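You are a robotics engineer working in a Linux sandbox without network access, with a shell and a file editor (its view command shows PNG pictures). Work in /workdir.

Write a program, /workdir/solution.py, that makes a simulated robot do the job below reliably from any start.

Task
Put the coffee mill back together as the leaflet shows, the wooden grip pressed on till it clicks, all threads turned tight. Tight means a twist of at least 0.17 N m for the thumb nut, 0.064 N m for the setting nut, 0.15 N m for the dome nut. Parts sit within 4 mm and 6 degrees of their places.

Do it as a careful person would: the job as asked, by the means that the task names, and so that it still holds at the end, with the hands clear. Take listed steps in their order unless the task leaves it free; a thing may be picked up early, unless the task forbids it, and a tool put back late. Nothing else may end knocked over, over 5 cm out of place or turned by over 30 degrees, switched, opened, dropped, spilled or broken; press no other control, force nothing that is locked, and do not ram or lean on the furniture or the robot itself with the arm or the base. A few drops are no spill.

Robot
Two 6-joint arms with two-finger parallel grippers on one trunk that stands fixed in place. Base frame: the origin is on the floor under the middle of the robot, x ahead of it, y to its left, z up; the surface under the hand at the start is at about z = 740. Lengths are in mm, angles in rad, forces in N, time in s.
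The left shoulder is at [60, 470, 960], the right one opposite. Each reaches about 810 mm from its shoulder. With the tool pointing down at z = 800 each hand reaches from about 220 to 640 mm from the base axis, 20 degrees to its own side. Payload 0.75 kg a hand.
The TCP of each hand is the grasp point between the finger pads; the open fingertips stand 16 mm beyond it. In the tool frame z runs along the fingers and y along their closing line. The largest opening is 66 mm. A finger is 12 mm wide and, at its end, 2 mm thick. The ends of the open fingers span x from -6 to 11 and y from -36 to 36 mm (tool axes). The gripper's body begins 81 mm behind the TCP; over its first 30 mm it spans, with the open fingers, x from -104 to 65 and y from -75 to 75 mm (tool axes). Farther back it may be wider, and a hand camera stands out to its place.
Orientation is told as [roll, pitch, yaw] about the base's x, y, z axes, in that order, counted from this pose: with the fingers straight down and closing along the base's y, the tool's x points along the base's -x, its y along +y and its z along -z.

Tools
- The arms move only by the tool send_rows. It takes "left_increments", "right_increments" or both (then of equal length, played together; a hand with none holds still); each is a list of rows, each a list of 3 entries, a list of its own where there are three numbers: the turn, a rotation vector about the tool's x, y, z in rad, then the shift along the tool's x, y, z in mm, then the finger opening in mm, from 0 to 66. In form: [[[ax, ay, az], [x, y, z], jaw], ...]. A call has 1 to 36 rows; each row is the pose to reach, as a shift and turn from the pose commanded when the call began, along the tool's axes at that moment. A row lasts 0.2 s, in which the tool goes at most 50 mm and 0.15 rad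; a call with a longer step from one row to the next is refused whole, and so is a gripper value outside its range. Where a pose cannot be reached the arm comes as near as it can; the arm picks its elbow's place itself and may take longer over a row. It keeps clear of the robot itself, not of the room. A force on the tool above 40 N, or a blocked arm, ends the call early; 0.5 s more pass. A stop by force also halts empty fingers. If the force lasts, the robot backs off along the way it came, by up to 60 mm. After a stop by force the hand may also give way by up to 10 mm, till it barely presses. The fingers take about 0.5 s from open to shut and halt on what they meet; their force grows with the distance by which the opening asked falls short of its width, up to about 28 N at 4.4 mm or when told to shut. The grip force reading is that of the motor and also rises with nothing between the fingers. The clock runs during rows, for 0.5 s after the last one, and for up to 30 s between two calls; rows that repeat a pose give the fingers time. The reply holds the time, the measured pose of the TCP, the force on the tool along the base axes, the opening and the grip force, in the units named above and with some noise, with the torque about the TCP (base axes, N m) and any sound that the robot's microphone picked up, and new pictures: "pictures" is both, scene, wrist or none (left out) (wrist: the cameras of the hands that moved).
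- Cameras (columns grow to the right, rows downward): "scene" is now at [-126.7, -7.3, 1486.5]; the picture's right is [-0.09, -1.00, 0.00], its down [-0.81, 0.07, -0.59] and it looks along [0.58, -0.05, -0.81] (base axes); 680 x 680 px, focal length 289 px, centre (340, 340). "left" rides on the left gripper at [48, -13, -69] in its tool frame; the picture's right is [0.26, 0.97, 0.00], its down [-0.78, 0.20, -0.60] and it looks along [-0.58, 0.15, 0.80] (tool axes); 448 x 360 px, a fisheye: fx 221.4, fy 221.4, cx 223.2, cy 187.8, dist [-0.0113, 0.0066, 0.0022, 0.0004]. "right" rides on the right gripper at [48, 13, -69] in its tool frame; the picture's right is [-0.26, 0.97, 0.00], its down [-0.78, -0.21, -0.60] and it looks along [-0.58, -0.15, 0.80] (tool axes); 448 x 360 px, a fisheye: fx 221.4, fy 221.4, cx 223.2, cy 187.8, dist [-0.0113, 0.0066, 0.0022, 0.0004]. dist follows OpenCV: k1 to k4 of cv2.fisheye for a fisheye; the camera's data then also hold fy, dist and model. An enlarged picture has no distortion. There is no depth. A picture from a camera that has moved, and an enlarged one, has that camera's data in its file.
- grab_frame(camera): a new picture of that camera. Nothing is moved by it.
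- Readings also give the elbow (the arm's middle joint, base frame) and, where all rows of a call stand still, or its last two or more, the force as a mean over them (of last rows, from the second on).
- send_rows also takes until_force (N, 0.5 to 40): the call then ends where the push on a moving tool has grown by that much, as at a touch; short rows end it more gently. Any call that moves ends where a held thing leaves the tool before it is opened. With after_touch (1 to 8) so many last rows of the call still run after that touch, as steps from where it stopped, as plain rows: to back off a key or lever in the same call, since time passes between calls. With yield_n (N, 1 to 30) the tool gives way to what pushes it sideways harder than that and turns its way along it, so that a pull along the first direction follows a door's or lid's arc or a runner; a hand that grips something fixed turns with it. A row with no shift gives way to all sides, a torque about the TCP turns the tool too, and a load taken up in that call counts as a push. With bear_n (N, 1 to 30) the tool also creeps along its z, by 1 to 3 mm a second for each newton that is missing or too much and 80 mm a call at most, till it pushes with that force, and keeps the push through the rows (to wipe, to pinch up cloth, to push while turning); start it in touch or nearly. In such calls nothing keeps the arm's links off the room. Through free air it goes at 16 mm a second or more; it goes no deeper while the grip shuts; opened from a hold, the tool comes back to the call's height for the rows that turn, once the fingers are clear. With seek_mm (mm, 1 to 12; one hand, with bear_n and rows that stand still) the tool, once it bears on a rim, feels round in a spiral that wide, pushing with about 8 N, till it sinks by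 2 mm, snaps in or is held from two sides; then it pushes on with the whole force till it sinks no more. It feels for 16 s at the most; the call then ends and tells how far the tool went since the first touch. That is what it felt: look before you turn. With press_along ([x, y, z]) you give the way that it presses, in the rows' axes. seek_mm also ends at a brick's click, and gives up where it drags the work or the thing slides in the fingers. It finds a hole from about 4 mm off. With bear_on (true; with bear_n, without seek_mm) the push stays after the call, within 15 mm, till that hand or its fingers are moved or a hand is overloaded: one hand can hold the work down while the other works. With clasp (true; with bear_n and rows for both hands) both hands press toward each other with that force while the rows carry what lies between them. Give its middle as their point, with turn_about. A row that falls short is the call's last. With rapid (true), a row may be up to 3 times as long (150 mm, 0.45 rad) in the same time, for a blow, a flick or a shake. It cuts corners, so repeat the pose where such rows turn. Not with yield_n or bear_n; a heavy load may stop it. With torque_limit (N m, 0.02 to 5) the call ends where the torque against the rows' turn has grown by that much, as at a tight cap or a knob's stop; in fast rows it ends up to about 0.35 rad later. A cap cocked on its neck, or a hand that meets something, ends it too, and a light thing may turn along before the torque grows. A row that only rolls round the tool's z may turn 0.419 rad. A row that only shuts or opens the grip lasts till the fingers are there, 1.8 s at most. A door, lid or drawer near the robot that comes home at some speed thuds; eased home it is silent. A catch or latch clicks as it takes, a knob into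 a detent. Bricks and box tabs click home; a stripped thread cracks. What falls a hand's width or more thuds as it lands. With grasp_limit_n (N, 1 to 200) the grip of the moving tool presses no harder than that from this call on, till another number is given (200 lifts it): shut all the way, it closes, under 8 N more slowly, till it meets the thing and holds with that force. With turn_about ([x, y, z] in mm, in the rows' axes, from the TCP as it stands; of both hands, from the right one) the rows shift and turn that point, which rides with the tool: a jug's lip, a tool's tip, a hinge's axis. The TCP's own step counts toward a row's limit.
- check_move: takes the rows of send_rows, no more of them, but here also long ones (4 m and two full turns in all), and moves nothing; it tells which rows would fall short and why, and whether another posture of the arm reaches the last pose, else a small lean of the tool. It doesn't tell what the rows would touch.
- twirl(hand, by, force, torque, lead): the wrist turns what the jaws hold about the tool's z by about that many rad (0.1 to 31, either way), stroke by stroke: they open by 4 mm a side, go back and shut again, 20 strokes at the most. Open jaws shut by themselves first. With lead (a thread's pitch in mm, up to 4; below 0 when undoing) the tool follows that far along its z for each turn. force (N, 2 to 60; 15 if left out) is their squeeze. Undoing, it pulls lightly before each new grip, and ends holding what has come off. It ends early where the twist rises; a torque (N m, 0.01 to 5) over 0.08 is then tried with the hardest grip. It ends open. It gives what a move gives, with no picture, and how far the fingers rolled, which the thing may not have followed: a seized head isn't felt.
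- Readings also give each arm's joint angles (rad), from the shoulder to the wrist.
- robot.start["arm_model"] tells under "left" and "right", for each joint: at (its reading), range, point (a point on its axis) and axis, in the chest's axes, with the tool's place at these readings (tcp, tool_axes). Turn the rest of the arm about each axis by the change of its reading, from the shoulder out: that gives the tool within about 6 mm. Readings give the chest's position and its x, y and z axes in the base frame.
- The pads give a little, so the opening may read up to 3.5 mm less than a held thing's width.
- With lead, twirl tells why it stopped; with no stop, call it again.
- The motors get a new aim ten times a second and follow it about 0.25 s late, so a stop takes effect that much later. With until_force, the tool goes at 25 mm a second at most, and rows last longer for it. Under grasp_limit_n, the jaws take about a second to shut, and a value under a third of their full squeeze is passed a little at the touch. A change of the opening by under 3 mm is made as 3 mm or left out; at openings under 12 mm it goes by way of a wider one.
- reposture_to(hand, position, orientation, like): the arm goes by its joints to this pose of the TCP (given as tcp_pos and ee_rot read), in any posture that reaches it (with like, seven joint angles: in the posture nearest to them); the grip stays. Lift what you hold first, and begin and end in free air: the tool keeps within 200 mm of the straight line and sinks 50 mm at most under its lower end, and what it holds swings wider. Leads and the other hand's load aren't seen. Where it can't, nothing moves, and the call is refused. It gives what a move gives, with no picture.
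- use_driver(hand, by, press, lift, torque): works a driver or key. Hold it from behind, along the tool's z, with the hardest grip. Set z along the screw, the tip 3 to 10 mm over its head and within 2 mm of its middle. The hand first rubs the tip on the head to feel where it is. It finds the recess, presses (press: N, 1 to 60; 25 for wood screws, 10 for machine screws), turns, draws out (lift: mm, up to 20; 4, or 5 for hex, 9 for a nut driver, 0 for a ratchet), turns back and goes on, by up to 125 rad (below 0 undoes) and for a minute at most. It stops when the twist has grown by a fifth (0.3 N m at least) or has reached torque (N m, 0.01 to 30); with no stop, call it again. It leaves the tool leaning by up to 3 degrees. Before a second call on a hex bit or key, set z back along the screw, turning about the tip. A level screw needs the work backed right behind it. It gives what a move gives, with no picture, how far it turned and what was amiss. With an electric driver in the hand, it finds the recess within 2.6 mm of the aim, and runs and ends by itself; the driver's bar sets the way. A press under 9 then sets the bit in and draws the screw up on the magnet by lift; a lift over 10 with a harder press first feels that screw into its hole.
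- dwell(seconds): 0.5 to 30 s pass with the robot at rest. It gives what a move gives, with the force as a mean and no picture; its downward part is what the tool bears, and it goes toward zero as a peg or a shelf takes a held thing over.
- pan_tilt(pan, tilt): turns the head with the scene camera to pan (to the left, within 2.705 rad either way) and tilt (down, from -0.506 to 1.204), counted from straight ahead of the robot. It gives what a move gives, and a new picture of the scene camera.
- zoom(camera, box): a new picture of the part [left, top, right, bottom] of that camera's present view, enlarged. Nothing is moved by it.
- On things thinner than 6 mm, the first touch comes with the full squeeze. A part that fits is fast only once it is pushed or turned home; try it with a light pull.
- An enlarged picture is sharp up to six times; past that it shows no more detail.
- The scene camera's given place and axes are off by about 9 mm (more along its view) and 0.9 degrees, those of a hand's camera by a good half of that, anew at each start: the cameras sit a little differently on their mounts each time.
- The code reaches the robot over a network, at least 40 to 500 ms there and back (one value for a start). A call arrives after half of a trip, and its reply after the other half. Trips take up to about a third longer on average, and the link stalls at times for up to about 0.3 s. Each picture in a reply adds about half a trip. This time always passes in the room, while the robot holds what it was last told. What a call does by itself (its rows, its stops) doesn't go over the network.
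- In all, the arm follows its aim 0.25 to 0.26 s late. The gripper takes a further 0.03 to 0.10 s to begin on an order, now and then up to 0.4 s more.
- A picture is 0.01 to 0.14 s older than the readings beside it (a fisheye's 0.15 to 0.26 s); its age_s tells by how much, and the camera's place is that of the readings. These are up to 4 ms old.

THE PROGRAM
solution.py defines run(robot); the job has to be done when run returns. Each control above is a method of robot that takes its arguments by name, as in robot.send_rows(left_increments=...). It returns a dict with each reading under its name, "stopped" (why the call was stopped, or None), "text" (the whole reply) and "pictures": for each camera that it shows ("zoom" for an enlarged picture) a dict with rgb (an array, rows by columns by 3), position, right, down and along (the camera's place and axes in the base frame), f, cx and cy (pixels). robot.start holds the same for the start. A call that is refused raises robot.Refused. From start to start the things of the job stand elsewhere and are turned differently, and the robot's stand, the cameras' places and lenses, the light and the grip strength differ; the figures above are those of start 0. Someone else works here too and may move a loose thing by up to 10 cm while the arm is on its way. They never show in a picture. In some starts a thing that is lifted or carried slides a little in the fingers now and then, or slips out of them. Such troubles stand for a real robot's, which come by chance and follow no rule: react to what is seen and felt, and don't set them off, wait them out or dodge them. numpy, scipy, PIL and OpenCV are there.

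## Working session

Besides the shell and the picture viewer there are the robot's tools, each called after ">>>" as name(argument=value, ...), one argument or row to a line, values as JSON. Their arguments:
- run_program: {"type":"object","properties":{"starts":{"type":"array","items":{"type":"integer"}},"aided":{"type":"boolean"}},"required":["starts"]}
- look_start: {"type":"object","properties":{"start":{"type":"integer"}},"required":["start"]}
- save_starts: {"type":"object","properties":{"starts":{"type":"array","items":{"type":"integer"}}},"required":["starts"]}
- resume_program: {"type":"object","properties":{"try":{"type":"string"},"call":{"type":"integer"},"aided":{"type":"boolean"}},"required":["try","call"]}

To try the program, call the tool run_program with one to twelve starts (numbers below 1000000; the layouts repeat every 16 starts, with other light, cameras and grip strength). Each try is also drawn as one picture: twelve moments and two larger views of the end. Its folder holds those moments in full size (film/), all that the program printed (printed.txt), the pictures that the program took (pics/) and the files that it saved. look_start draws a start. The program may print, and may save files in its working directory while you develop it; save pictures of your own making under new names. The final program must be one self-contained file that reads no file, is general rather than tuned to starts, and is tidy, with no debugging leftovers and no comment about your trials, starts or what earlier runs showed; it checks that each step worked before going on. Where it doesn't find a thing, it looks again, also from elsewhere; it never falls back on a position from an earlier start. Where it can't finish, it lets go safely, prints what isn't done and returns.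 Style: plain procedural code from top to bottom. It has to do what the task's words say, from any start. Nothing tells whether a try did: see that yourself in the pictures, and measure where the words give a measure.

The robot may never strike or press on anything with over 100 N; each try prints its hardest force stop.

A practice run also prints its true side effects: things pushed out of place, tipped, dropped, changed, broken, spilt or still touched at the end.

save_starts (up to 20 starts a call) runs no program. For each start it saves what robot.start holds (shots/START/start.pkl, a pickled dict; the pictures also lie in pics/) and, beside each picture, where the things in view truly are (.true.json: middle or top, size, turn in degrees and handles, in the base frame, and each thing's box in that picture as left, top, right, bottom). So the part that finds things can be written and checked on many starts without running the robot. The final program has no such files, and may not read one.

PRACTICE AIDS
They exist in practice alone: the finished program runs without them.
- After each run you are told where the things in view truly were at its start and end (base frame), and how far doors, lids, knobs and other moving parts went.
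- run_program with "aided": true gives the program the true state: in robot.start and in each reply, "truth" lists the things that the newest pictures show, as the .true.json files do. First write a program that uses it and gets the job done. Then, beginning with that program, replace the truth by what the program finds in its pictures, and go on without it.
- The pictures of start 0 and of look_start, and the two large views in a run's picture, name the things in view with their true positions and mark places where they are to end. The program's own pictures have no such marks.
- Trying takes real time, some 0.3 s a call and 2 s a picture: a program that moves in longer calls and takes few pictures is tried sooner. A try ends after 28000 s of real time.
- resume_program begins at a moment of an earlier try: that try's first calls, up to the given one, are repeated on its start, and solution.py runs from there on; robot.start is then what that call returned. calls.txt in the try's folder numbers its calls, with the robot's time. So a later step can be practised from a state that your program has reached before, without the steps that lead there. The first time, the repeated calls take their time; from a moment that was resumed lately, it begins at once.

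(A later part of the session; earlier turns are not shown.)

```bash
cd /workdir && cat src/3_find.py src/6_look.py
```

```text
# ---------------------------------------------------------------- finding the parts

THINGS = {}  # name: pose; a name's first word is its kind
TINTS = {'case': (.2, -.19), 'board': (.13, -.02), 'tray': (.06, -.24), 'hopper': (.87, .11), 'ring': (-.21, .29),
         'bridge': (-.25, .33), 'crank': (-.25, .33), 'spindle': (-.04, .02), 'setting': (-.23, .31),
         'thumb': (-.02, -.53), 'dome': (-.17, .21), 'grip': (.04, -.24), 'spacer': (-.17, .12), 'collar': (0, -.55)}
SYMMETRY = {'case': 1, 'tray': 1, 'crank': 1, 'board': 2, 'bridge': 2, 'rest': 2}  # all other parts are round
FLATS = {'thumb': 12, 'setting': 10, 'dome': 8}
ROLLS = {'case': (), 'board': (), 'rest': (), 'tray': (90, -90, 180), 'ring': (73, 180), 'spindle': (96,),
         'hopper': (68, 180), 'bridge': (90,), 'thumb': (90, 180), 'spacer': (90,), 'setting': (90,), 'collar': (90,),
         'crank': (90, -90, 180), 'dome': (90, 132), 'grip': (77, 180)}  # by which a fallen part may lie rolled over
BUILT = ['case']  # the parts that are on the mill
ON_RESTS = 'board', 'bridge', 'crank'
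SEATS = {'case': flat(), 'board': flat(z=85), 'tray': flat(-12.5, 0, 9.7), 'ring': flat(z=73), 'spindle': flat(z=70),
         'hopper': flat(z=93), 'bridge': flat(z=125), 'thumb': flat(0, -50, 131), 'thumb 2': flat(0, 50, 131),
         'spacer': flat(z=131), 'setting': flat(z=143.7), 'crank': flat(z=153.7), 'collar': flat(z=167.6),
         'dome': flat(z=175.5), 'grip': flat(-70.8, -37.7, 159)}
PLAY = {kind: (aside, aside, up, lean, lean, yaw) for kind, (aside, up, lean, yaw) in {  # in mm and degrees
    'case': (1.2, .1, .02, 1), 'board': (.6, .1, .1, .6), 'tray': (20, .2, .2, 2), 'ring': (.8, .15, .2, 0),
    'spindle': (1, .2, 2, 0), 'hopper': (1.2, .2, .3, 0), 'bridge': (.6, .3, .4, .6), 'thumb': (1, 4, .3, 8),
    'spacer': (1, .3, 1, 0), 'setting': (1, 4, 1, 8), 'crank': (1.2, .7, 5, 4), 'collar': (1.5, 1, 4, 0),
    'dome': (1.5, 4, 1.5, 8), 'grip': (1, 4, 2, 0)}.items()}
# What each part goes onto, and how high above its seat it hovers, meets that thing and is let go.
ENTRIES = {'board': ('case', 88, 58.5, 2.5), 'ring': ('board', 50, 19.5, 7), 'spindle': ('ring', 58, 28, 2.5),
           'hopper': ('ring', 105, 5, 2.5), 'bridge': ('spindle', 86, 58, 3), 'thumb': ('case', 42, 12.5, 7),
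           'spacer': ('spindle', 80, 52, 4), 'setting': ('spindle', 68, 39.5, 8), 'crank': ('spindle', 58, 29.5, 2.5),
           'collar': ('spindle', 44, 15.5, 3), 'dome': ('spindle', 36, 9, 8), 'grip': ('crank', 46, 15.7, 6)}


def kind_of(name):
    return name.split()[0]


def surface_dots(shape, spacing=4):
    dots = [shape['corners']]
    for a, b, c in shape['corners'][shape['faces']]:
        count = int(1.5 * norm([a - b, b - c, c - a], axis=1).max() / spacing) + 1
        i, j = np.tril_indices(count + 1)
        dots.append(a + np.outer(i, b - a) / count + np.outer(j, c - b) / count)
    dots = np.vstack(dots)
    if shape is SHAPES['board']:
        dots = dots[norm(dots[:, :2], axis=1) > 20]
    return dots[np.unique(np.round(dots / spacing), axis=0, return_index=True)[1]]


DOTS = {kind: surface_dots(shape) for kind, shape in SHAPES.items()}
FINGER_DOTS = {side: surface_dots(shape) for side, shape in FINGERS.items()}


def dots_of(name, pose=None):
    return apply(THINGS[name] if pose is None else pose, DOTS[kind_of(name)])


def middle_of(name, pose=None):
    return dots_of(name, pose).mean(0)


def part(name, spread=(0, 0, 0, 0, 0, 0), pose=None):
    return piece(THINGS[name] if pose is None else pose, [(SHAPES[kind_of(name)], np.eye(4))], spread)


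def bystanders(place, *apart_from):
    """The known things near a place, as pieces that only block the sight."""
    return [part(name) for name, pose in THINGS.items()
            if name not in apart_from and norm(pose[:2, 3] - place[:2]) < 190]


def grounded(name, axes):
    """The pose with these axes in which a part touches the table, with its middle over the origin."""
    dots = dots_of(name, frame(axes=axes))
    return frame([*-dots.mean(0)[:2], TABLE - dots[:, 2].min() + DOTS[kind_of(name)][:, 2].min()], axes)


def stance(name, roll=0):
    """How a part lies when it is rolled over by some degrees: about its long side, or onto one of its flats."""
    kind = kind_of(name)
    onto_flat = turn([0, 0, np.pi / FLATS[kind] if kind in FLATS else 0])
    return grounded(name, turn(np.radians([roll, 0, 0] if kind == 'tray' else [0, roll, 0])) @ onto_flat)


def directions(name, roll=0, reach=180):
    """The yaws at which a part in a stance looks different."""
    kind = kind_of(name)
    if kind in SYMMETRY:
        return span(min(reach, 180 / SYMMETRY[kind]), 4)
    if roll % 180:
        return span(180, 4 if kind == 'spindle' else 10)
    return span(min(reach, 180 / FLATS.get(kind, np.inf)), 6)


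def stances(name, roll=0, height=0, reach=180):
    """A stance in all directions that look different from afar."""
    yaws = directions(name, roll, reach * (kind_of(name) not in FLATS))
    return [flat(0, 0, height, yaw) @ stance(name, roll) for yaw in yaws]


def loose_spread(name, pose, aside, up):
    """How far a part on the table may be from its supposed pose."""
    askew = tilt_of(pose) > 1
    return aside, aside, up + askew, 3 * askew, 3 * askew, 6 * (askew or kind_of(name) in {**SYMMETRY, **FLATS})


def likely_places(view, name, places, lift):
    """The places where the part's middle would show in the picture, in its colour and not on a known thing."""
    kind = kind_of(name)
    middles = apply(inv(eye(view)), places + lift)
    places, middles = places[in_picture(view, middles)], middles[in_picture(view, middles)]
    if not len(places):
        return places
    alike = silhouette(view, [part(other) for other in THINGS if other != name]) == 0
    if kind != 'spindle':  # it mirrors the table
        alike &= norm(tints(view) - np.float32(TINTS[kind]), axis=2) < .6 * norm(TINTS[kind])
    width = int(np.ptp(DOTS[kind][:, 0]) * view['f'] / np.median(middles[:, 2])) + 1
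    at = pixel(view, middles).astype(int)
    return places[cv2.blur(alike.astype(np.float32), (width, width))[at[:, 1], at[:, 0]] > .12]


def search(views, name, poses, around=(465, -80), reach=(260, 480), decoys=()):
    """Looks for a part in any of the poses all over an area. Gives a score from 0 to 1 and the best pose."""
    kind = kind_of(name)
    step = 3 if np.ptp(DOTS[kind][:, 0]) > 60 else 2
    area = grid(around[0] + span(reach[0], step), around[1] + span(reach[1], step), [0])
    for decoy in decoys:
        area = area[norm(area[:, :2] - decoy[:2], axis=1) > 18]
    hits = []
    for view in views:
        places = likely_places(view, name, area, middle_of(name, poses[0]))
        for pose in poses if len(places) else ():
            middle = np.median(places[::7], 0)
            trial = part(name, (1, 1, 0, 0, 0, 0), frame(middle) @ pose)
            scores = agreement(view, *outline(dict(view, screens=()), [trial], 3, False)[0],
                               (places - middle) @ eye(view)[:3, :3])
            for _ in range(3):
                best = scores.argmax()
                hits.append((scores[best], frame(places[best]) @ pose, view))
                scores[norm(places - places[best], axis=1) < 6] = -1
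    results = [(0, None)]
    for _, pose, view in sorted(hits, key=lambda hit: -hit[0])[:5]:
        trial = part(name, loose_spread(name, pose, 3, 0), pose)
        fit([view], [trial, *bystanders(pose[:3, 3], name)], (3, 2))
        inside = tints(view)[cv2.erode(silhouette(view, [trial]), None) > 0]
        taken = any(norm(middle_of(other) - middle_of(name, trial['pose'])) < 10 for other in SEATS
                    if other != name and other in THINGS)
        if len(inside) and not taken:
            results.append((trial['score'] - max(0, norm(np.median(inside, 0) - TINTS[kind]) - .1), trial['pose']))
    return max(results, key=lambda result: result[0])


def search_any_way_up(views, name, *area, decoys):
    ways = [(0, 0), (0, 10)] + [(roll, 0) for roll in ROLLS[kind_of(name)]]
    return max((search(views, name, stances(name, *way), *area, decoys=decoys) for way in ways),
               key=lambda found: found[0])


def match(view, name, pose, shifts, turns):
    """Fits a loose part to a close picture, from the best of some shifts and of some turns about its middle."""
    within = frame(-middle_of(name, pose)) @ pose
    rough = piece(pose @ inv(within), [(SHAPES[kind_of(name)], within)], (1, 1, 1, 1, 1, 1))
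    slide(view, rough, [], shifts, turns)
    pose = rough['pose'] @ within
    thing = part(name, loose_spread(name, pose, 3, 2), pose)
    fit([view], [thing, *bystanders(pose[:3, 3], name)])
    return thing


def evidence(thing):
    """By how many the points of a piece's outline that met an edge outnumber those that met none."""
    return (2 * thing['score'] - 1) * thing['seen']


def match_any_way_up(view, name):
    """Fits a part that may have toppled, and may lie or lean on something else."""
    x, y, _ = middle_of(name)
    shifts = grid(span(20, .8), span(20, .8), (-3, 0, 3, 7, 10))
    level = sorted((match(view, name, flat(x, y) @ stance(name, roll), shifts, grid([0], [0], directions(name, roll)))
                    for roll in (0, *ROLLS[kind_of(name)])), key=evidence)
    leaning = []
    for thing in level[-2:]:
        sight = unit(middle_of(name, thing['pose']) - eye(view)[:3, 3])
        shifts = grid(span(7, .8), span(7, .8), span(9, 3)) @ [(1, 0, 0), (0, 1, 0), sight]
        leaning.append(match(view, name, thing['pose'], shifts, grid(span(24, 6), span(24, 6), span(8, 4))))
    leaning = max(leaning, key=evidence)
    return leaning if evidence(leaning) > 1.12 * evidence(level[-1]) else level[-1]


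# ---------------------------------------------------------------- looking

SCENE = {}  # the scene camera: its given pose, its rig and its whole view


def scene_view(left, top, right, bottom):
    picture = call('zoom', camera='scene', box=[float(left), float(top), float(right), float(bottom)])['pictures']['zoom']
    return view_of(picture, SCENE['rig'], inv(SCENE['given']) @ camera_of(picture))


def table_views(down=0):
    """Three enlarged pictures that cover the work area, with the hands out of the way."""
    park(*ARMS)
    f, (cx, cy) = SCENE['view']['f'], SCENE['view']['centre']
    return [scene_view(cx + f * (side - .26), cy + f * (down - .26), cx + f * (side + .26), cy + f * (down + .26))
            for side in (-.36, 0, .36)]


def hand_view(hand, place=None, radius=0):
    """A picture of the hand's camera: whole, or enlarged round a ball at a place."""
    arm = ARMS[hand]
    if place is None:
        picture = call('grab_frame', camera=hand)['pictures'][hand]
    else:
        lens = arm['lens']
        middle = apply(inv(tool(hand) @ arm['mount'] @ lens['mount']), place)
        half = np.clip(lens['f'] * np.arctan(radius / norm(middle)), 55, 130)
        at = np.clip(pixel(lens, middle), half + 1, lens['size'] - half - 1)
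        picture = call('zoom', camera=hand, box=np.r_[at - half, at + half].tolist())['pictures']['zoom']
    screens = [(FINGERS[side], flat(y=side * reading(hand, 'width') / 2)) for side in FINGERS]
    if arm['held']:
        screens.append((SHAPES[kind_of(arm['held'])], inv(arm['grip'])))
    return view_of(picture, piece(tool(hand)), arm['mount'] @ inv(read_pose(hand)) @ camera_of(picture), screens)


def find_all():
    """Finds every part from the scene camera and gives the pictures."""
    picture = call('pan_tilt', pan=-.06, tilt=.87)['pictures']['scene']
    SCENE.update(given=camera_of(picture), rig=piece(camera_of(picture)))
    SCENE['view'] = view_of(picture, SCENE['rig'], np.eye(4))
    views = table_views()
    for good, reach in ((.5, 48), (.5, 180), (.4, 180)):
        for name in [*TINTS, 'thumb 2']:
            for height in (10, 0) if name in ON_RESTS else (0,):
                if name not in THINGS:
                    score, pose = search(views, name, stances(name, 0, height, reach))
                    if score > good:
                        THINGS[name] = pose
        if len(THINGS) > 3:
            adjust(views, (4, 3, 2))
        if len(THINGS) == len(SEATS):
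            THINGS['rest'] = THINGS['board'] @ flat(z=-10)
            THINGS['rest 2'] = THINGS['bridge'] @ flat(-27, 0, -10)
            return [dict(view, maps=None, blur=None) for view in views]
        views = table_views(.08 if good == .5 and reach == 48 else -.04)
    raise Mishap('not found: ' + ', '.join(name for name in SEATS if name not in THINGS))


def adjust(views, reaches):
    """Fits all parts and all cameras' rigs together."""
    pieces = {name: part(name, loose_spread(name, pose, 30, 1 if name in ON_RESTS else .1))
              for name, pose in THINGS.items() if name in SEATS}
    rig = SCENE['rig']
    rig.update(piece(SCENE['given'], spread=(7, 7, 7, .6, .6, .6)), pose=rig['pose'])
    fit(views, list(pieces.values()), reaches)
    rig.update(piece(rig['pose']))
    for rest, name in (('rest', 'board'), ('rest 2', 'bridge')):
        if rest in THINGS:
            THINGS[rest] = pieces[name]['pose'] @ inv(THINGS[name]) @ THINGS[rest]
    THINGS.update({name: thing['pose'] for name, thing in pieces.items()})


def find_mount(hand):
    """Finds how the hand's camera sits, from where it sees the fingertips."""
    arm = ARMS[hand]
    arm['lens'] = hand_view(hand)
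    rig = piece(arm['lens']['mount'], spread=(5, 5, 5, .5, .5, .5))
    views, pieces = [], []
    for opening in (14, 40, 66):
        half = set_jaw(hand, opening) / 2
        call('dwell', seconds=.5)
        view = hand_view(hand, apply(tool(hand), [0, 0, -6]), 42)
        pieces.append(piece(np.eye(4), [(FINGERTIPS[side], flat(y=side * half)) for side in FINGERTIPS],
                            (.02, .02, .02, 0, 0, 0)))
        views.append(dict(view, rig=rig, mount=inv(rig['pose']) @ view['mount'], screens=(), shows=pieces[-1:]))
    shifts = grid(span(16, 1), span(16, 1), span(22, 1.4))
    scores = sum(agreement(view, *outline(view, [tips], 8)[0], shifts @ eye(view)[:3, :3])
                 for view, tips in zip(views, pieces))
    rig['pose'] = frame(-shifts[scores.argmax()]) @ rig['pose']
    fit(views, pieces, (6, 4, 3, 2))
    if rig['score'] < .4:
        raise Mishap(f'the {hand} camera does not show the fingers where they should be')
    arm['mount'] = rig['pose'] @ inv(rig['guess'])


def solve_errors(hand, views):
    """Sets the arm's errors so that its joint readings give the poses that its camera saw."""
    usual = np.r_[np.radians([1, 1, 1.3, 2.5, 1.7, 2.5]), 8, 8, 2]

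    def misses(scaled):
        return np.concatenate([scaled] + [change_to(view['rig']['pose'], true_pose(hand, view['joints'], scaled * usual))
                                          * [1.4, 1.4, 1.4, 300, 300, 300] for view in views])

    ARMS[hand]['errors'] = least_squares(misses, ARMS[hand]['errors'] / usual, loss='soft_l1', f_scale=2).x * usual


def place_view(hand, view):
    """Finds where the hand was from the parts that its picture shows, and tells whether that worked."""
    view['rig'] = piece(true_pose(hand, view['joints']), spread=(15, 15, 15, 4, 4, 4))
    pieces = [part(name, (.7, .7, 0, 0, 0, .3)) for name in SEATS]
    swivel(view, pieces)
    fit([view], pieces, (8, 6, 4, 3, 2))
    return view['rig']['score'] > .62 and view['rig']['seen'] > 120


def calibrate(scene_views):
    """Looks at the parts from several poses of each hand, to find how far its joint readings are off."""
    shots = {}
    for hand in ARMS:
        side, views, good = np.sign(SHOULDERS[hand][1]), [], []
        for x, y, z, yaw, tilt in ((470, 140, 1000, 20, 0), (600, 190, 960, -20, 24), (570, 40, 960, 50, 30),
                                   (440, 270, 930, -10, 0), (400, 60, 930, -50, 0), (300, 10, 950, 10, -8)):
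            travel(hand, aim([x, side * y, z], -side * yaw, tilt))
            if not views:
                find_mount(hand)
            views.append(dict(hand_view(hand), joints=joints(hand)))
            if place_view(hand, views[-1]):
                good.append(views[-1])
                solve_errors(hand, good)
        good += [view for view in views if view['rig']['score'] <= .62 and place_view(hand, view)]
        if len(good) < 3:
            raise Mishap(f'the {hand} camera does not show the parts where they should be')
        shots[hand] = good
        park(hand)
    for view in shots['left'] + shots['right']:
        view['rig']['spread'] *= 5
    adjust(scene_views + shots['left'] + shots['right'], (3, 2, 2))
    for hand in ARMS:
        solve_errors(hand, shots[hand])
    drift = np.mean([arm['errors'][6:] for arm in ARMS.values()], 0) * [1, 1, 0]
    for arm in ARMS.values():
        arm['errors'][6:] -= drift
    THINGS.update({name: frame(-drift) @ pose for name, pose in THINGS.items()})
    SCENE['rig'].update(piece(frame(-drift) @ SCENE['rig']['pose']))


def close_view(hand, dots, margin=14):
    middle = (dots.min(0) + dots.max(0)) / 2
    return hand_view(hand, middle, norm(dots - middle, axis=1).max() + margin)


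def locate(hand, name):
    """Finds a loose part in a close picture from the hand, and tells whether it is about where it was."""
    kind, pose = kind_of(name), THINGS[name]
    yaws = directions(name) if kind in FLATS else span(3 * (kind in SYMMETRY), 1.5)
    thing = match(close_view(hand, dots_of(name)), name, pose, grid(span(12, .6), span(12, .6), (-2, 0, 2)),
                  grid([0], [0], span(16, 2) if tilt_of(pose) > 1 else yaws))
    there = thing['score'] > (.45 if norm(thing['pose'][:3, 3] - pose[:3, 3]) < 4 else .55)
    if there:
        THINGS[name] = thing['pose']
    return there


def examine(name):
    """Looks closely at how a part lies, and at the things right beside it. Tells whether the part is there."""
    hand = hover_over([*middle_of(name)[:2], dots_of(name)[:, 2].max()], 50)

    def recognise(key):
        thing = match_any_way_up(close_view(hand, dots_of(key), 26), key)
        if evidence(thing) > 10:
            THINGS[key] = thing['pose']
        return evidence(thing) > 10

    if not hand or not recognise(name):
        return False
    own = cKDTree(dots_of(name))
    for key in THINGS:
        if key not in (name, *BUILT) and own.query(dots_of(key))[0].min() < 20:
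            recognise(key)
    return True


def outlooks(near):
    """Pictures of the table, set by set: from the scene camera, and from a hand over the places hidden from that."""
    yield table_views()
    for number, (x, y) in enumerate([near[:2], (410, 0), (260, -190), (260, 190), (450, -440), (450, 400)]):
        if number == 2:
            yield table_views(.1)
        hand = hover_over([x, y, TABLE], 170)
        if hand:
            yield [hand_view(hand, [x, y, TABLE], 150)]


def find_again(name):
    """Looks for a part that has left its place: first near that, then all over the table."""
    last, decoys = THINGS[name], []
    for views in outlooks(middle_of(name)):
        for area in ((middle_of(name, last), (150, 150)), (), ()):
            score, pose = search_any_way_up(views, name, *area, decoys=decoys)
            if score > .45:
                THINGS[name] = pose
                if examine(name):
                    return
                THINGS[name] = last
                decoys.append(middle_of(name, pose))
            elif not area:
                break
    raise Mishap(f'the {name} is nowhere to be seen')


def locate_load(hand):
    """Finds how the held part sits in the fingers, and gives the degrees by which it has tipped in them."""
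    arm, pinch, tries = ARMS[hand], frame([3, 0, 9]), []
    kind, view = kind_of(arm['held']), close_view(hand, dots_of(arm['held'], tool(hand) @ inv(arm['grip'])))
    view.update(rig=piece(np.eye(4)), screens=view['screens'][:2])
    for wide in (False, True):
        load = piece(pinch, [(SHAPES[kind], inv(arm['grip'] @ pinch))], (2, .8, 1, *np.add((1, 3, 2), 5 * wide)))
        slide(view, load, [], grid(span(7 + 4 * wide, .5), span(1.5, .5), span(6 + 4 * wide, 1)),
              grid(span(12 * wide, 6), span(6 + 15 * wide, 3), span(16 * wide * (kind in SYMMETRY), 4)))
        load['guess'] = frame(load['pose'][:3, 3] * [1, 0, 1])
        fit([view], [load])
        tries.append((load['score'] - .08 * wide, load['pose']))
        if load['score'] > .68:
            break
    score, pose = max(tries, key=lambda entry: entry[0])
    if score < .45:
        raise Mishap(f'the {arm["held"]} does not sit in the fingers as it should')
    before, arm['grip'] = arm['grip'], arm['grip'] @ pinch @ inv(pose)
    return tilt_of(before @ inv(arm['grip']))


def vantage(hand, pose, marks):
    """A pose near the given one from which the camera sees the marks past the fingers and their load."""
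    arm = ARMS[hand]
    to_camera, load = inv(arm['mount'] @ arm['lens']['mount']), dots_of(arm['held'], inv(arm['grip']))
    fingers = [dots + [0, side * arm['width'] / 2, 0] for side, dots in FINGER_DOTS.items()]
    screens, around = cKDTree(unit(apply(to_camera, np.vstack([load, *fingers])))), cKDTree(obstacles(arm['held']))

    def cost(step):
        rays = unit(apply(to_camera @ inv(pose), marks - step))
        free = np.minimum(screens.query(rays)[0], .75 - np.arccos(rays[:, 2]))
        return strain(hand, frame(step) @ pose) + norm(step) - 1200 * np.clip(free, .05, .15).sum()

    def room(step):
        there = frame(step) @ pose
        return min(*gaps(there, arm['width'], around.data), around.query(apply(there, load[::3]), 1, 0, 2, 13)[0].min(), 12)

    for step in sorted(grid(span(108, 9), span(108, 9), (0, 18)), key=cost):
        if min(room(step), room(step / 2)) >= room(0 * step):
            return frame(step) @ pose


def seat_of(name, yaw=None):
    """The pose in which a part belongs on the mill; a round part may have another yaw."""
    seat = THINGS['crank'] @ flat(0, -80.2, 5.3) if name == 'grip' else THINGS['case'] @ SEATS[name]
    return seat if yaw is None else seat @ flat(yaw=yaw - yaw_of(seat))


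def telling_shapes(name):
    """Once the ring is in, all work is on the mill's top, and of what is under the board only the studs count."""
    if 'ring' in BUILT and name in ('case', 'tray'):
        return [SHAPES['studs']] * (name == 'case')
    return [SHAPES[kind_of(name)]]


def locate_mill(view, loose=(), shifts=grid(span(3, .3), span(3, .3), [0]), yaws=(0,), reach=15):
    """Fits the mill to a picture, as a whole and then part by part, and gives the parts' pieces.

    The mill may be off by the reach, and the loose parts by any of the shifts and yaws.
    """
    within = {name: inv(THINGS['case']) @ THINGS[name] for name in BUILT}
    mill = piece(flat(*THINGS['case'][:2, 3], TABLE, yaw_of(THINGS['case'])),
                 [(shape, within[name]) for name in BUILT if name not in loose for shape in telling_shapes(name)],
                 (reach / 4, reach / 4, 2, .3, .3, reach / 8))
    hiding, aside, spin = [part(name) for name in loose], span(reach, .5 + reach / 75), min(reach, 45)
    slide(view, mill, hiding, grid(aside, aside, (-2, 0, 2)), grid([0], [0], span(spin - 12, spin / 10)))
    fit([view], [mill, *hiding], (5, 3))
    if mill['score'] < .4:
        raise Mishap('the mill is not where it was')
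    THINGS.update({name: mill['pose'] @ within[name] for name in BUILT})
    pieces = {name: piece(THINGS[name], [(shape, np.eye(4)) for shape in telling_shapes(name)], PLAY[kind_of(name)])
              for name in BUILT}
    for name in loose:
        others = [piece(pieces[key]['pose'], pieces[key]['shapes']) for key in BUILT if key != name]
        slide(view, pieces[name], others, shifts, grid([0], [0], yaws))
    for name, thing in pieces.items():
        thing['guess'] = seat_of(name, yaw_of(thing['pose']))
    fit([view], list(pieces.values()))
    THINGS.update({name: thing['pose'] for name, thing in pieces.items()})
    return pieces


def survey(reach=45):
    """Finds the mill, and the way that its crank points, from the scene camera."""
    park(*ARMS)
    at = pixel(SCENE['view'], apply(inv(eye(SCENE['view'])), THINGS['case'][:3, 3] + [0, 0, 110]))
    view, loose = scene_view(*at - 43 - reach / 3, *at + 43 + reach / 3), [name for name in BUILT if name == 'crank']
    pieces = locate_mill(view, loose, grid([0], [0], span(4, 2)), all_round(120), reach)
    if any(pieces[name]['score'] < .5 for name in loose):
        raise Mishap('the crank is not on the spindle')


def locate_crank(hand):
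    """The crank's pose as a level hand sees it. Such a hand's readings are further off, most of all in height."""
    crank = THINGS['crank']
    view = hand_view(hand, apply(crank, [0, -50, 12]), 60)
    group = piece(crank, [(SHAPES[name], inv(crank) @ THINGS[name]) for name in BUILT[BUILT.index('setting'):]],
                  (5, 5, 5, 2, 2, 3))
    slide(view, group, [], grid(span(12, 1), span(12, 1), span(12, 1)), grid([0], [0], span(4, 2)))
    fit([view], [group])
    if group['score'] < .35:
        raise Mishap('the crank is not where it was')
    return group['pose']
```

```bash
cd /workdir && cat mk.py && cat src/1_shapes.py src/2_vision.py
```

```text
#!/usr/bin/env python3
"""mk.py final | mk.py [last] [run first] [extra.py]"""
import sys,glob,base64,pickle,py_compile
src=''.join(open(f).read() for f in sorted(glob.glob('/workdir/src/[0-8]*.py')))
A=[a for a in sys.argv[1:] if not a.endswith('.py')]
if A[:1]!=['final']:
    last=int(A[0]) if A else 99; first=0; st=''
    if len(A)>1:
        first=int(A[2]); raw=open(f'/workdir/runs/{A[1]}/state{first}.pkl','rb').read(); st=base64.b64encode(raw).decode(); print('resume',A[1],'call',pickle.loads(raw)['n'])
    src+=open('/workdir/src/9_dev.py').read()+f'_FIRST,_LAST,_STATE={first},{last},"{st}"\n'+''.join(open(a).read() for a in sys.argv[1:] if a.endswith('.py'))
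open('/workdir/solution.py','w').write(src); py_compile.compile('/workdir/solution.py',doraise=True); print(len(src.split('\n')),'lines')
"""Puts the coffee mill together as its leaflet shows.

The parts are found by fitting the edges of their shapes to the pictures. The same fits tell how the cameras sit and
how far the joints are off their readings. Lengths are in mm; a pose is a 4 x 4 matrix in the base frame.
"""
import cv2
import numpy as np
from numpy.linalg import inv, norm
from scipy import sparse
from scipy.optimize import least_squares
from scipy.spatial import ConvexHull, cKDTree
from scipy.spatial.transform import Rotation

TABLE = 740.0


# ---------------------------------------------------------------- poses

def turn(vector):
    return cv2.Rodrigues(np.array(vector, float))[0]


def frame(place=(0, 0, 0), axes=np.eye(3)):
    pose = np.eye(4)
    pose[:3, :3] = axes
    pose[:3, 3] = place
    return pose


def flat(x=0, y=0, z=0, yaw=0):
    """A level pose; yaw is in degrees."""
    return frame([x, y, z], turn([0, 0, np.radians(yaw)]))


def apply(pose, points):
    return np.asarray(points, float) @ pose[:3, :3].T + pose[:3, 3]


def unit(vectors):
    return vectors / (norm(vectors, axis=-1, keepdims=True) + 1e-12)


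def raised(pose, height):
    return frame([0, 0, height]) @ pose


def nudged(pose, change):
    """The pose shifted by change[:3] and turned about its own origin by change[3:], both along the base axes."""
    return frame(pose[:3, 3] + change[:3], turn(change[3:]) @ pose[:3, :3])


def change_to(goal, pose):
    return np.r_[goal[:3, 3] - pose[:3, 3], Rotation.from_matrix(goal[:3, :3] @ pose[:3, :3].T).as_rotvec()]


def yaw_of(pose):
    return np.degrees(np.arctan2(pose[1, 0], pose[0, 0]))


def tilt_of(pose):
    return np.degrees(np.arccos(np.clip(pose[2, 2], -1, 1)))


def aligned(pose, axis=(0, 0, 1)):
    """The pose turned the shortest way till its z lies along the axis."""
    across = np.cross(pose[:3, 2], axis)
    return nudged(pose, np.r_[0, 0, 0, unit(across) * np.arctan2(norm(across), pose[:3, 2] @ axis)])


def grid(*ranges):
    return np.array(np.meshgrid(*ranges, indexing='ij'), float).reshape(len(ranges), -1).T


def span(reach, step):
    return np.arange(-int(reach / step), int(reach / step) + 1) * step


def all_round(count, first=0):
    return first + np.arange(count) * 360 / count


# ---------------------------------------------------------------- shapes

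def lathe(profile, sides=32, at=(0, 0)):
    """Corners and triangles of the solid that a list of (radius, height) sweeps."""
    angles = 2 * np.pi * np.arange(sides) / sides
    corners = [(at[0] + r * np.cos(a), at[1] + r * np.sin(a), z) for r, z in profile for a in angles]
    faces = []
    for i in range(len(profile) - 1):
        for j in range(sides):
            a, b = i * sides + j, i * sides + (j + 1) % sides
            if profile[i][0]:
                faces.append((a, b, b + sides))
            if profile[i + 1][0]:
                faces.append((a, b + sides, a + sides))
    return np.array(corners), np.array(faces)


def hull(corners):
    corners = np.array(corners, float)
    shell = ConvexHull(corners)
    faces = shell.simplices.copy()
    a, b, c = corners[faces.T]
    inward = (np.cross(b - a, c - a) * shell.equations[:, :3]).sum(1) < 0
    faces[inward] = faces[inward, ::-1]
    return corners, faces


def box(x0, x1, y0, y1, z0, z1):
    return hull(grid((x0, x1), (y0, y1), (z0, z1)))


def tube(outer, inner, height):
    return lathe([(inner, 0), (outer, 0), (outer, height), (inner, height), (inner, 0)])


def prism(radius, height, sides):
    return lathe([(0, 0), (radius, 0), (radius, height), (0, height)], sides)


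def hole(radius, height, y=0):
    """The two rims of a hole through a solid."""
    return lathe([(radius + .05, height + .02), (radius, height + .02), (radius, -.02), (radius + .05, -.02)], 32, (0, y))


def stud(side):
    return lathe([(2.9, 83.9), (2.9, 141.3), (2.1, 143.6), (0, 143.6)], 16, (0, side * 50))


def case_solids():
    solids = [box(-64.3, 64.3, -64.3, 64.3, .5, 8.3), box(-17.3, 17.3, -42.5, 42.5, 60.5, 66.9),
              box(-56.8, -48.9, -42.5, 42.5, 45.8, 83.9), box(48.9, 56.8, -42.5, 42.5, 8.7, 83.9)]
    for side in (-1, 1):
        solids += [box(-56.8, 56.8, side * 42.5, side * 56.8, 8.7, 83.9),
                   box(-56.8, 48.9, side * 30.2, side * 42.5, 8.7, 45.8), stud(side)]
    return solids


def tray_solids():
    knob, knob_faces = lathe([(3, 45.5), (3, 54), (7.8, 55.5), (7.8, 59.6), (4, 62.6), (0, 62.6)], 16)
    rings = [(0, 0, 0), (51.4, 28.4, 0), (51.4, 28.4, 31.3), (47.6, 24.6, 31.3), (47.6, 24.6, 3.7), (0, 0, 3.7)]
    trough = [(10 + a * x, b * y, z) for x, y, z in rings for a, b in ((1, 1), (-1, 1), (-1, -1), (1, -1))]
    return [box(-45.5, -38.7, -28.7, 28.7, 0, 33.3), (np.array(trough), lathe([ring[1:] for ring in rings], 4)[1]),
            (knob[:, ::-1] * [-1, 1, 1] + [0, 0, 17.7], knob_faces)]


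def mesh(solids, only_edges=None):
    """Joins solids, and lists the edges between faces that aren't in one plane."""
    starts = np.cumsum([0] + [len(corners) for corners, _ in solids])
    corners = np.vstack([corners for corners, _ in solids])
    faces = np.vstack([faces + start for (_, faces), start in zip(solids, starts)])
    a, b, c = corners[faces.T]
    normals = unit(np.cross(b - a, c - a))
    left_of = {(face[i], face[i - 2]): k for k, face in enumerate(faces.tolist()) for i in range(3)}
    edges = np.array([(i, j, k, left_of[j, i]) for (i, j), k in left_of.items()
                      if i < j and (j, i) in left_of and (not only_edges or (i, j) in only_edges)])
    bend = (normals[edges[:, 2]] * normals[edges[:, 3]]).sum(1)
    return dict(corners=corners, faces=faces, normals=normals, edges=edges[bend < .9999], sharp=bend[bend < .9999] < .6)


def fingertip(side):
    """The forked end of a finger, whose pad lies at y = 0 of the tool."""
    inner = [(9, 0, 15.7), (-1.3, 0, 15.7), (-20.2, 5.2, -36), (-10, 5.2, -36), (1.5, 2, -4.6), (12.3, 5.2, -36),
             (25.4, 5.2, -36)]
    outer = [(9, 1.1, 15.7), (-1.3, 1.1, 15.7), (-20.7, 24.4, -36), (-10, 24.4, -36), (1.5, 9, -4.6),
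             (12.3, 25.1, -36), (18.4, 25.1, -36)]
    faces = [(0, 4, 1), (1, 4, 3), (1, 3, 2), (0, 5, 4), (0, 6, 5)]
    faces += [(a + 7, c + 7, b + 7) for a, b, c in faces]
    for a in range(7):
        faces += [(a, (a + 1) % 7, (a + 1) % 7 + 7), (a, (a + 1) % 7 + 7, a + 7)]
    solid = np.array(inner + outer) * [1, side, 1], np.array(faces)[:, ::-side]
    return mesh([solid], [(0, 1), (1, 2), (3, 4), (4, 5), (0, 6), (7, 13), (8, 9), (7, 8)])


def finger_slices(sections, side=1):
    """Convex pieces of a finger, between cross sections given as (z, x from, x to, y from, y to)."""
    return [np.vstack([grid(s[1:3], s[3:], s[:1]) for s in pair]) * [1, side, 1]
            for pair in zip(sections, sections[1:])]


# Each part stands on z = 0 of its own frame. The case's front faces -x and its studs lie on the y axis.
SHAPES = {
    'case': mesh(case_solids()),
    'studs': mesh([stud(-1), stud(1)]),
    'board': mesh([box(-62, 62, -62, 62, 0, 7.4), hole(20.9, 7.4), hole(3.9, 7.4, 50), hole(3.9, 7.4, -50)]),
    'tray': mesh(tray_solids()),
    'hopper': mesh([lathe([(27.3, 0), (30.4, 0), (30.4, 7), (43.1, 31.7), (39.9, 31.7), (27.3, 7), (27.3, 0)], 48)]),
    'ring': mesh([lathe([(15.3, 0), (20.1, 0), (20.1, 19.7), (26, 19.7), (26, 24.7), (15.3, 24.7), (15.3, 0)], 40)]),
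    'bridge': mesh([box(-9, 9, -61, 61, 0, 5.8), hole(4.5, 5.8), hole(3.75, 5.8, 50), hole(3.75, 5.8, -50)]),
    'crank': mesh([tube(9.6, 4.2, 13.8), box(-5.4, 5.4, -75, -8, 0, 5.3),
                   lathe([(0, 0), (7.9, 0), (7.9, 5.3), (3.2, 5.3), (3.2, 21), (0, 21)], 20, (0, -80.2))]),
    'spindle': mesh([lathe([(0, 0), (14, 0), (14, 7), (7.1, 28), (3.9, 28), (3.9, 110.5), (3, 113), (0, 113)], 24)]),
    'setting': mesh([prism(17, 9.9, 10), hole(4.3, 9.9)]),
    'thumb': mesh([lathe([(0, 4), (12.5, 4), (12.5, 12.9), (0, 12.9)], 12), prism(7, 4, 32), hole(3.3, 12.9)]),
    'dome': mesh([prism(12.6, 11, 8), lathe([(9.55, 11.02), (9.5, 11.02), (8.9, 13.9), (7.3, 16.4), (4.7, 18.2),
                                             (2.5, 19), (0, 19.3)], 24)]),
    'grip': mesh([lathe([(0, 0), (8.9, 0), (8.9, 20.9), (12.6, 21.9), (14.1, 23.2), (13.8, 31.7), (13, 33.5),
                         (11, 35.3), (0, 37)])]),
    'spacer': mesh([tube(8, 4.5, 11.9)]),
    'collar': mesh([tube(9, 4.4, 8)]),
    'rest': mesh([box(-42.4, 42.4, 21, 29, 0, 9.5), box(-42.4, 42.4, -29, -21, 0, 9.5),
                  box(-5.8, 5.8, -21, 21, 0, 3.5)]),
}
FINGERTIPS = {side: fingertip(side) for side in (1, -1)}
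FINGER_OUTLINE = [(17, -3, 11, -1, 3), (-27, -19, 24, 3.5, 23), (-50, -28, 33, 6.3, 31), (-80, -28, 31, 7, 33)]
FINGERS = {side: mesh([hull(piece) for piece in finger_slices(FINGER_OUTLINE, side)]) for side in (1, -1)}


# ---------------------------------------------------------------- edges in pictures

def piece(pose, shapes=(), spread=(0, 0, 0, 0, 0, 0)):
    """Something rigid for fit() to move: shapes is a list of (mesh, pose in the piece), spread is in mm and degrees."""
    return dict(pose=pose, guess=pose, shapes=list(shapes), spread=np.r_[spread[:3], np.radians(spread[3:])] + 1e-6,
                score=0.0, seen=0)


def camera_of(picture):
    axes = np.array([picture['right'], picture['down'], picture['along']]).T
    return frame(picture['position'], Rotation.from_matrix(axes).as_matrix())


def view_of(picture, rig, mount, screens=()):
    """A picture with its gradients. The camera sits at mount on the piece rig; screens on the rig block the sight."""
    smooth = cv2.GaussianBlur(picture['rgb'].astype(np.float32), (0, 0), .9)
    level = cv2.blur(cv2.blur(smooth, (21, 21)), (21, 21)) + 25
    return dict(rgb=picture['rgb'], f=picture['f'], centre=np.array([picture['cx'], picture['cy']]) - .5,
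                dist=picture.get('dist'), size=np.array(picture['rgb'].shape[1::-1]), rig=rig, mount=mount,
                screens=screens, dx=cv2.Sobel(smooth, cv2.CV_32F, 1, 0, scale=1 / 8) / level,
                dy=cv2.Sobel(smooth, cv2.CV_32F, 0, 1, scale=1 / 8) / level)


def eye(view):
    return view['rig']['pose'] @ view['mount']


def pixel(view, points):
    """Where points, given in the camera's frame, show in the picture."""
    if view['dist'] is None:
        return view['f'] * points[..., :2] / np.maximum(points[..., 2:], 1e-3) + view['centre']
    radius = np.hypot(points[..., 0], points[..., 1]) + 1e-9
    angle = np.arctan2(radius, points[..., 2])
    bent = angle * np.polyval([*view['dist'][::-1], 1], angle * angle)
    return view['f'] * (bent / radius)[..., None] * points[..., :2] + view['centre']


def in_picture(view, points):
    at = pixel(view, points)
    return (at > 4).all(-1) & (at < view['size'] - 5).all(-1) & (unit(points)[..., 2] > .5)


def outline(view, pieces, spacing=4, crop=True):
    """For each piece the points on its visible edges and the edges' directions there, in the camera's frame."""
    to_camera = inv(eye(view))
    fronts, points, ways, owners = [], [], [], []
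    for number, thing in enumerate([*pieces, piece(view['rig']['pose'], view['screens'])]):
        for shape, offset in thing['shapes']:
            pose = to_camera @ thing['pose'] @ offset
            corners, edges = apply(pose, shape['corners']), shape['edges']
            facing = ((shape['normals'] @ pose[:3, :3].T) * corners[shape['faces'][:, 0]]).sum(1) < 0
            fronts.append(corners[shape['faces'][facing]])
            if thing['spread'].max() < 1e-3:
                continue
            one, other = facing[edges[:, 2]], facing[edges[:, 3]]
            a, b = corners[edges[(one != other) | (shape['sharp'] & one), :2].T]
            lengths = norm(unit(a) - unit(b), axis=1) * view['f']
            ends = np.r_[0, np.cumsum(lengths)]
            along = np.arange(spacing / 2, ends[-1], spacing)
            i = np.searchsorted(ends, along) - 1
            points.append(a[i] + ((along - ends[i]) / lengths[i])[:, None] * (b - a)[i])
            ways.append(unit(b - a)[i])
            owners.append(np.full(len(i), number))
    points, ways, owners = np.vstack(points), np.vstack(ways), np.concatenate(owners)
    shown = in_picture(view, points) | (not crop)
    rays = unit(points)
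    ahead = (points - .7 * rays).astype(np.float32)
    for triangles in fronts:
        triangles = triangles[np.abs(np.linalg.det(triangles)) > 1e-3]
        if len(triangles):
            cone = unit(triangles.reshape(-1, 3))
            near = np.flatnonzero(shown & (rays @ cone.mean(0) >= (cone @ cone.mean(0)).min()))
            a, b, c = ahead[near] @ np.ascontiguousarray(inv(triangles).T, np.float32)
            shown[near[((a > 0) & (b > 0) & (c > 0) & (a + b + c > 1)).any(1)]] = False
    return [(points[shown & (owners == n)], ways[shown & (owners == n)]) for n in range(len(pieces))]


def edge_normals(view, points, ways):
    return unit(pixel(view, points + .01 * ways) - pixel(view, points))[:, ::-1] * [1, -1]


def nearby_edges(view, at, normals, reach):
    """Distances to the three strongest edges that cross each normal, and their weights."""
    steps = np.arange(-reach - 1, reach + 1.01, .5)
    tangents = normals[:, ::-1] * [1, -1]
    across = along = 0
    for aside in (-1.5, 0, 1.5):
        spots = ((at + aside * tangents)[:, None] + steps[:, None] * normals[:, None]).astype(np.float32)
        dx, dy = (cv2.remap(view[key], spots, None, cv2.INTER_CUBIC) / 3 for key in ('dx', 'dy'))
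        across = across + dx * normals[:, None, :1] + dy * normals[:, None, 1:]
        along = along + dx * tangents[:, None, :1] + dy * tangents[:, None, 1:]
    across, along = norm(across, axis=2), norm(along, axis=2)[:, 1:-1]
    before, here, after = across[:, :-2], across[:, 1:-1], across[:, 2:]
    weights = ((here > before) & (here >= after)) * here ** 2 / (here ** 2 + .04 ** 2 + 4 * along ** 2)
    distances = steps[1:-1] + .25 * (before - after) / np.minimum(before - 2 * here + after, -1e-9)
    best = np.argsort(-weights, axis=1)[:, :3]
    weights = np.take_along_axis(weights, best, 1)
    return np.take_along_axis(distances, best, 1) * (weights > .12), weights * (weights > .12)


def fit(views, pieces, reaches=(5, 3, 2)):
    """Moves the pieces and the cameras' rigs till the edges lie on those in the pictures, and scores each piece."""
    movers = list({id(thing): thing for thing in [*pieces, *(view['rig'] for view in views)]}.values())
    columns = {id(thing): np.arange(6 * i, 6 * i + 6) for i, thing in enumerate(movers)}
    stiffness = np.concatenate([thing['spread'] for thing in movers]) ** -2.0
    for reach in reaches:
        blocks = []
        for view in views:
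            camera, shown = eye(view), view.get('shows', pieces)
            for thing, (points, ways) in zip(shown, outline(view, shown)):
                if len(points):
                    at, normals, world = pixel(view, points), edge_normals(view, points, ways), apply(camera, points)
                    slope = np.stack([((pixel(view, points + .01 * axis) - at) * normals).sum(1) / .01
                                      for axis in camera[:3, :3]], 1)
                    slopes = np.hstack([slope, np.cross(world - thing['pose'][:3, 3], slope),
                                        -slope, -np.cross(world - view['rig']['pose'][:3, 3], slope)])
                    where = np.tile(np.r_[columns[id(thing)], columns[id(view['rig'])]], (len(points), 1))
                    found = nearby_edges(view, at, normals, reach * max(1, (view['f'] / 400) ** .5))
                    blocks.append((slopes, where, *found))
        if not blocks:
            return
        slopes, where, distances, weights = map(np.vstack, zip(*blocks))
        jacobian = sparse.csr_matrix((slopes.ravel(), where.ravel(), 12 * np.arange(len(slopes) + 1)),
                                     (len(slopes), len(stiffness)))
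        strayed = np.concatenate([change_to(thing['pose'], thing['guess']) for thing in movers])
        step = np.zeros(len(stiffness))
        for blur in np.geomspace(max(reach / 2, .7), max(reach / 6, .5), 6):
            belief = weights * np.exp(-.5 * ((distances - (jacobian @ step)[:, None]) / blur) ** 2)
            belief *= .25 / blur ** 2 / (belief.sum(1, keepdims=True) + .15)
            normal = (jacobian.T @ jacobian.multiply(belief.sum(1)[:, None])).toarray() + np.diag(stiffness)
            step = np.linalg.solve(normal, jacobian.T @ (belief * distances).sum(1) - stiffness * strayed)
        met = ((np.abs(distances - (jacobian @ step)[:, None]) < 1) & (weights > 0)).any(1)
        for thing in movers:
            own = (where[:, ::6] == columns[id(thing)][0]).any(1)
            thing['pose'] = nudged(thing['pose'], step[columns[id(thing)]])
            thing['seen'], thing['score'] = own.sum(), met[own].sum() / (own.sum() + 5)


def edge_maps(view, blur):
    """How much each pixel looks like an edge of each of eight directions, compared with its surroundings."""
    if view.get('blur') != blur:
        xx, xy, yy = ((view[a] * view[b]).sum(2) for a, b in (('dx', 'dx'), ('dx', 'dy'), ('dy', 'dy')))
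        maps = []
        for angle in np.arange(8) * np.pi / 8:
            c, s = float(np.cos(angle)), float(np.sin(angle))
            share = np.square((xx * c * c + 2 * xy * c * s + yy * s * s) / (xx + yy + 1e-9))
            fine = cv2.GaussianBlur(share * share * (xx + yy) / (xx + yy + .04 ** 2), (0, 0), blur)
            maps.append(np.pad((fine - cv2.blur(fine, (21, 21)))[1:-1, 1:-1], 1))
        view['maps'], view['blur'] = np.stack(maps), blur
    return view['maps']


def agreement(view, points, ways, shifts, turns=None, blur=1.5):
    """How well the edges match the picture after each shift (and turn); the poorer ones are given up early."""
    scores, alive = np.zeros(len(shifts)), np.arange(len(shifts))
    if len(points) < 8:
        return scores
    order = np.resize(np.random.default_rng(0).permutation(len(points)), 300)
    normals = edge_normals(view, points, ways)
    direction = np.round(np.arctan2(normals[:, 1], normals[:, 0]) * 8 / np.pi).astype(int) % 8
    for some in np.split(order, [16, 70]):
        moved = points[some] if turns is None else points[some] @ turns[alive]
        at = np.clip(pixel(view, moved + shifts[alive, None]) + .5, 0, view['size'] - 1).astype(int)
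        scores[alive] += edge_maps(view, blur)[direction[some], at[..., 1], at[..., 0]].sum(1) / len(order)
        alive = alive[np.argsort(-scores[alive])[:len(alive) // 10 + 30]]
    return scores


def slide(view, thing, others, shifts, turns=((0, 0, 0),)):
    """Gives the piece the best of the shifts and turns (degrees), as a start for fit()."""
    start, tries = thing['pose'], []
    for angles in np.radians(turns):
        thing['pose'] = nudged(start, np.r_[0, 0, 0, angles])
        scores = agreement(view, *outline(view, [thing, *others], 8)[0], shifts @ eye(view)[:3, :3], blur=2.2)
        tries.append((scores.max(), np.r_[shifts[scores.argmax()], angles]))
    score, change = max(tries, key=lambda entry: entry[0])
    thing['pose'] = nudged(start, change) if score > 0 else start


def swivel(view, pieces):
    """Turns the view's rig about the camera till the pieces roughly match the picture."""
    points, ways = map(np.vstack, zip(*outline(view, pieces, 5)))
    turns = Rotation.from_rotvec(np.radians(grid(span(10, .7), span(10, .7), span(7, 1.75)))).as_matrix()
    best = turns[agreement(view, points, ways, np.zeros((len(turns), 3)), turns).argmax()]
    view['rig']['pose'] = eye(view) @ frame(axes=best) @ inv(view['mount'])
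    view.update(maps=None, blur=None)


def silhouette(view, pieces):
    mask = np.zeros(view['rgb'].shape[:2], np.uint8)
    for thing in pieces:
        for shape, offset in thing['shapes']:
            corners = apply(inv(eye(view)) @ thing['pose'] @ offset, shape['corners'])
            if corners[:, 2].min() > 10:
                for triangle in np.round(pixel(view, corners)).astype(np.int32)[shape['faces']]:
                    cv2.fillConvexPoly(mask, triangle, 1)
    return mask


def tints(view):
    """Each pixel's colour beside the picture's usual one, which is the table's: logs of red/green and blue/green."""
    if 'tints' not in view:
        colour = np.log(cv2.blur(view['rgb'], (3, 3)) + np.float32(8))
        colour = colour[..., ::2] - colour[..., 1:2]
        view['tints'] = colour - np.median(colour[::8, ::8], (0, 1))
    return view['tints']
```

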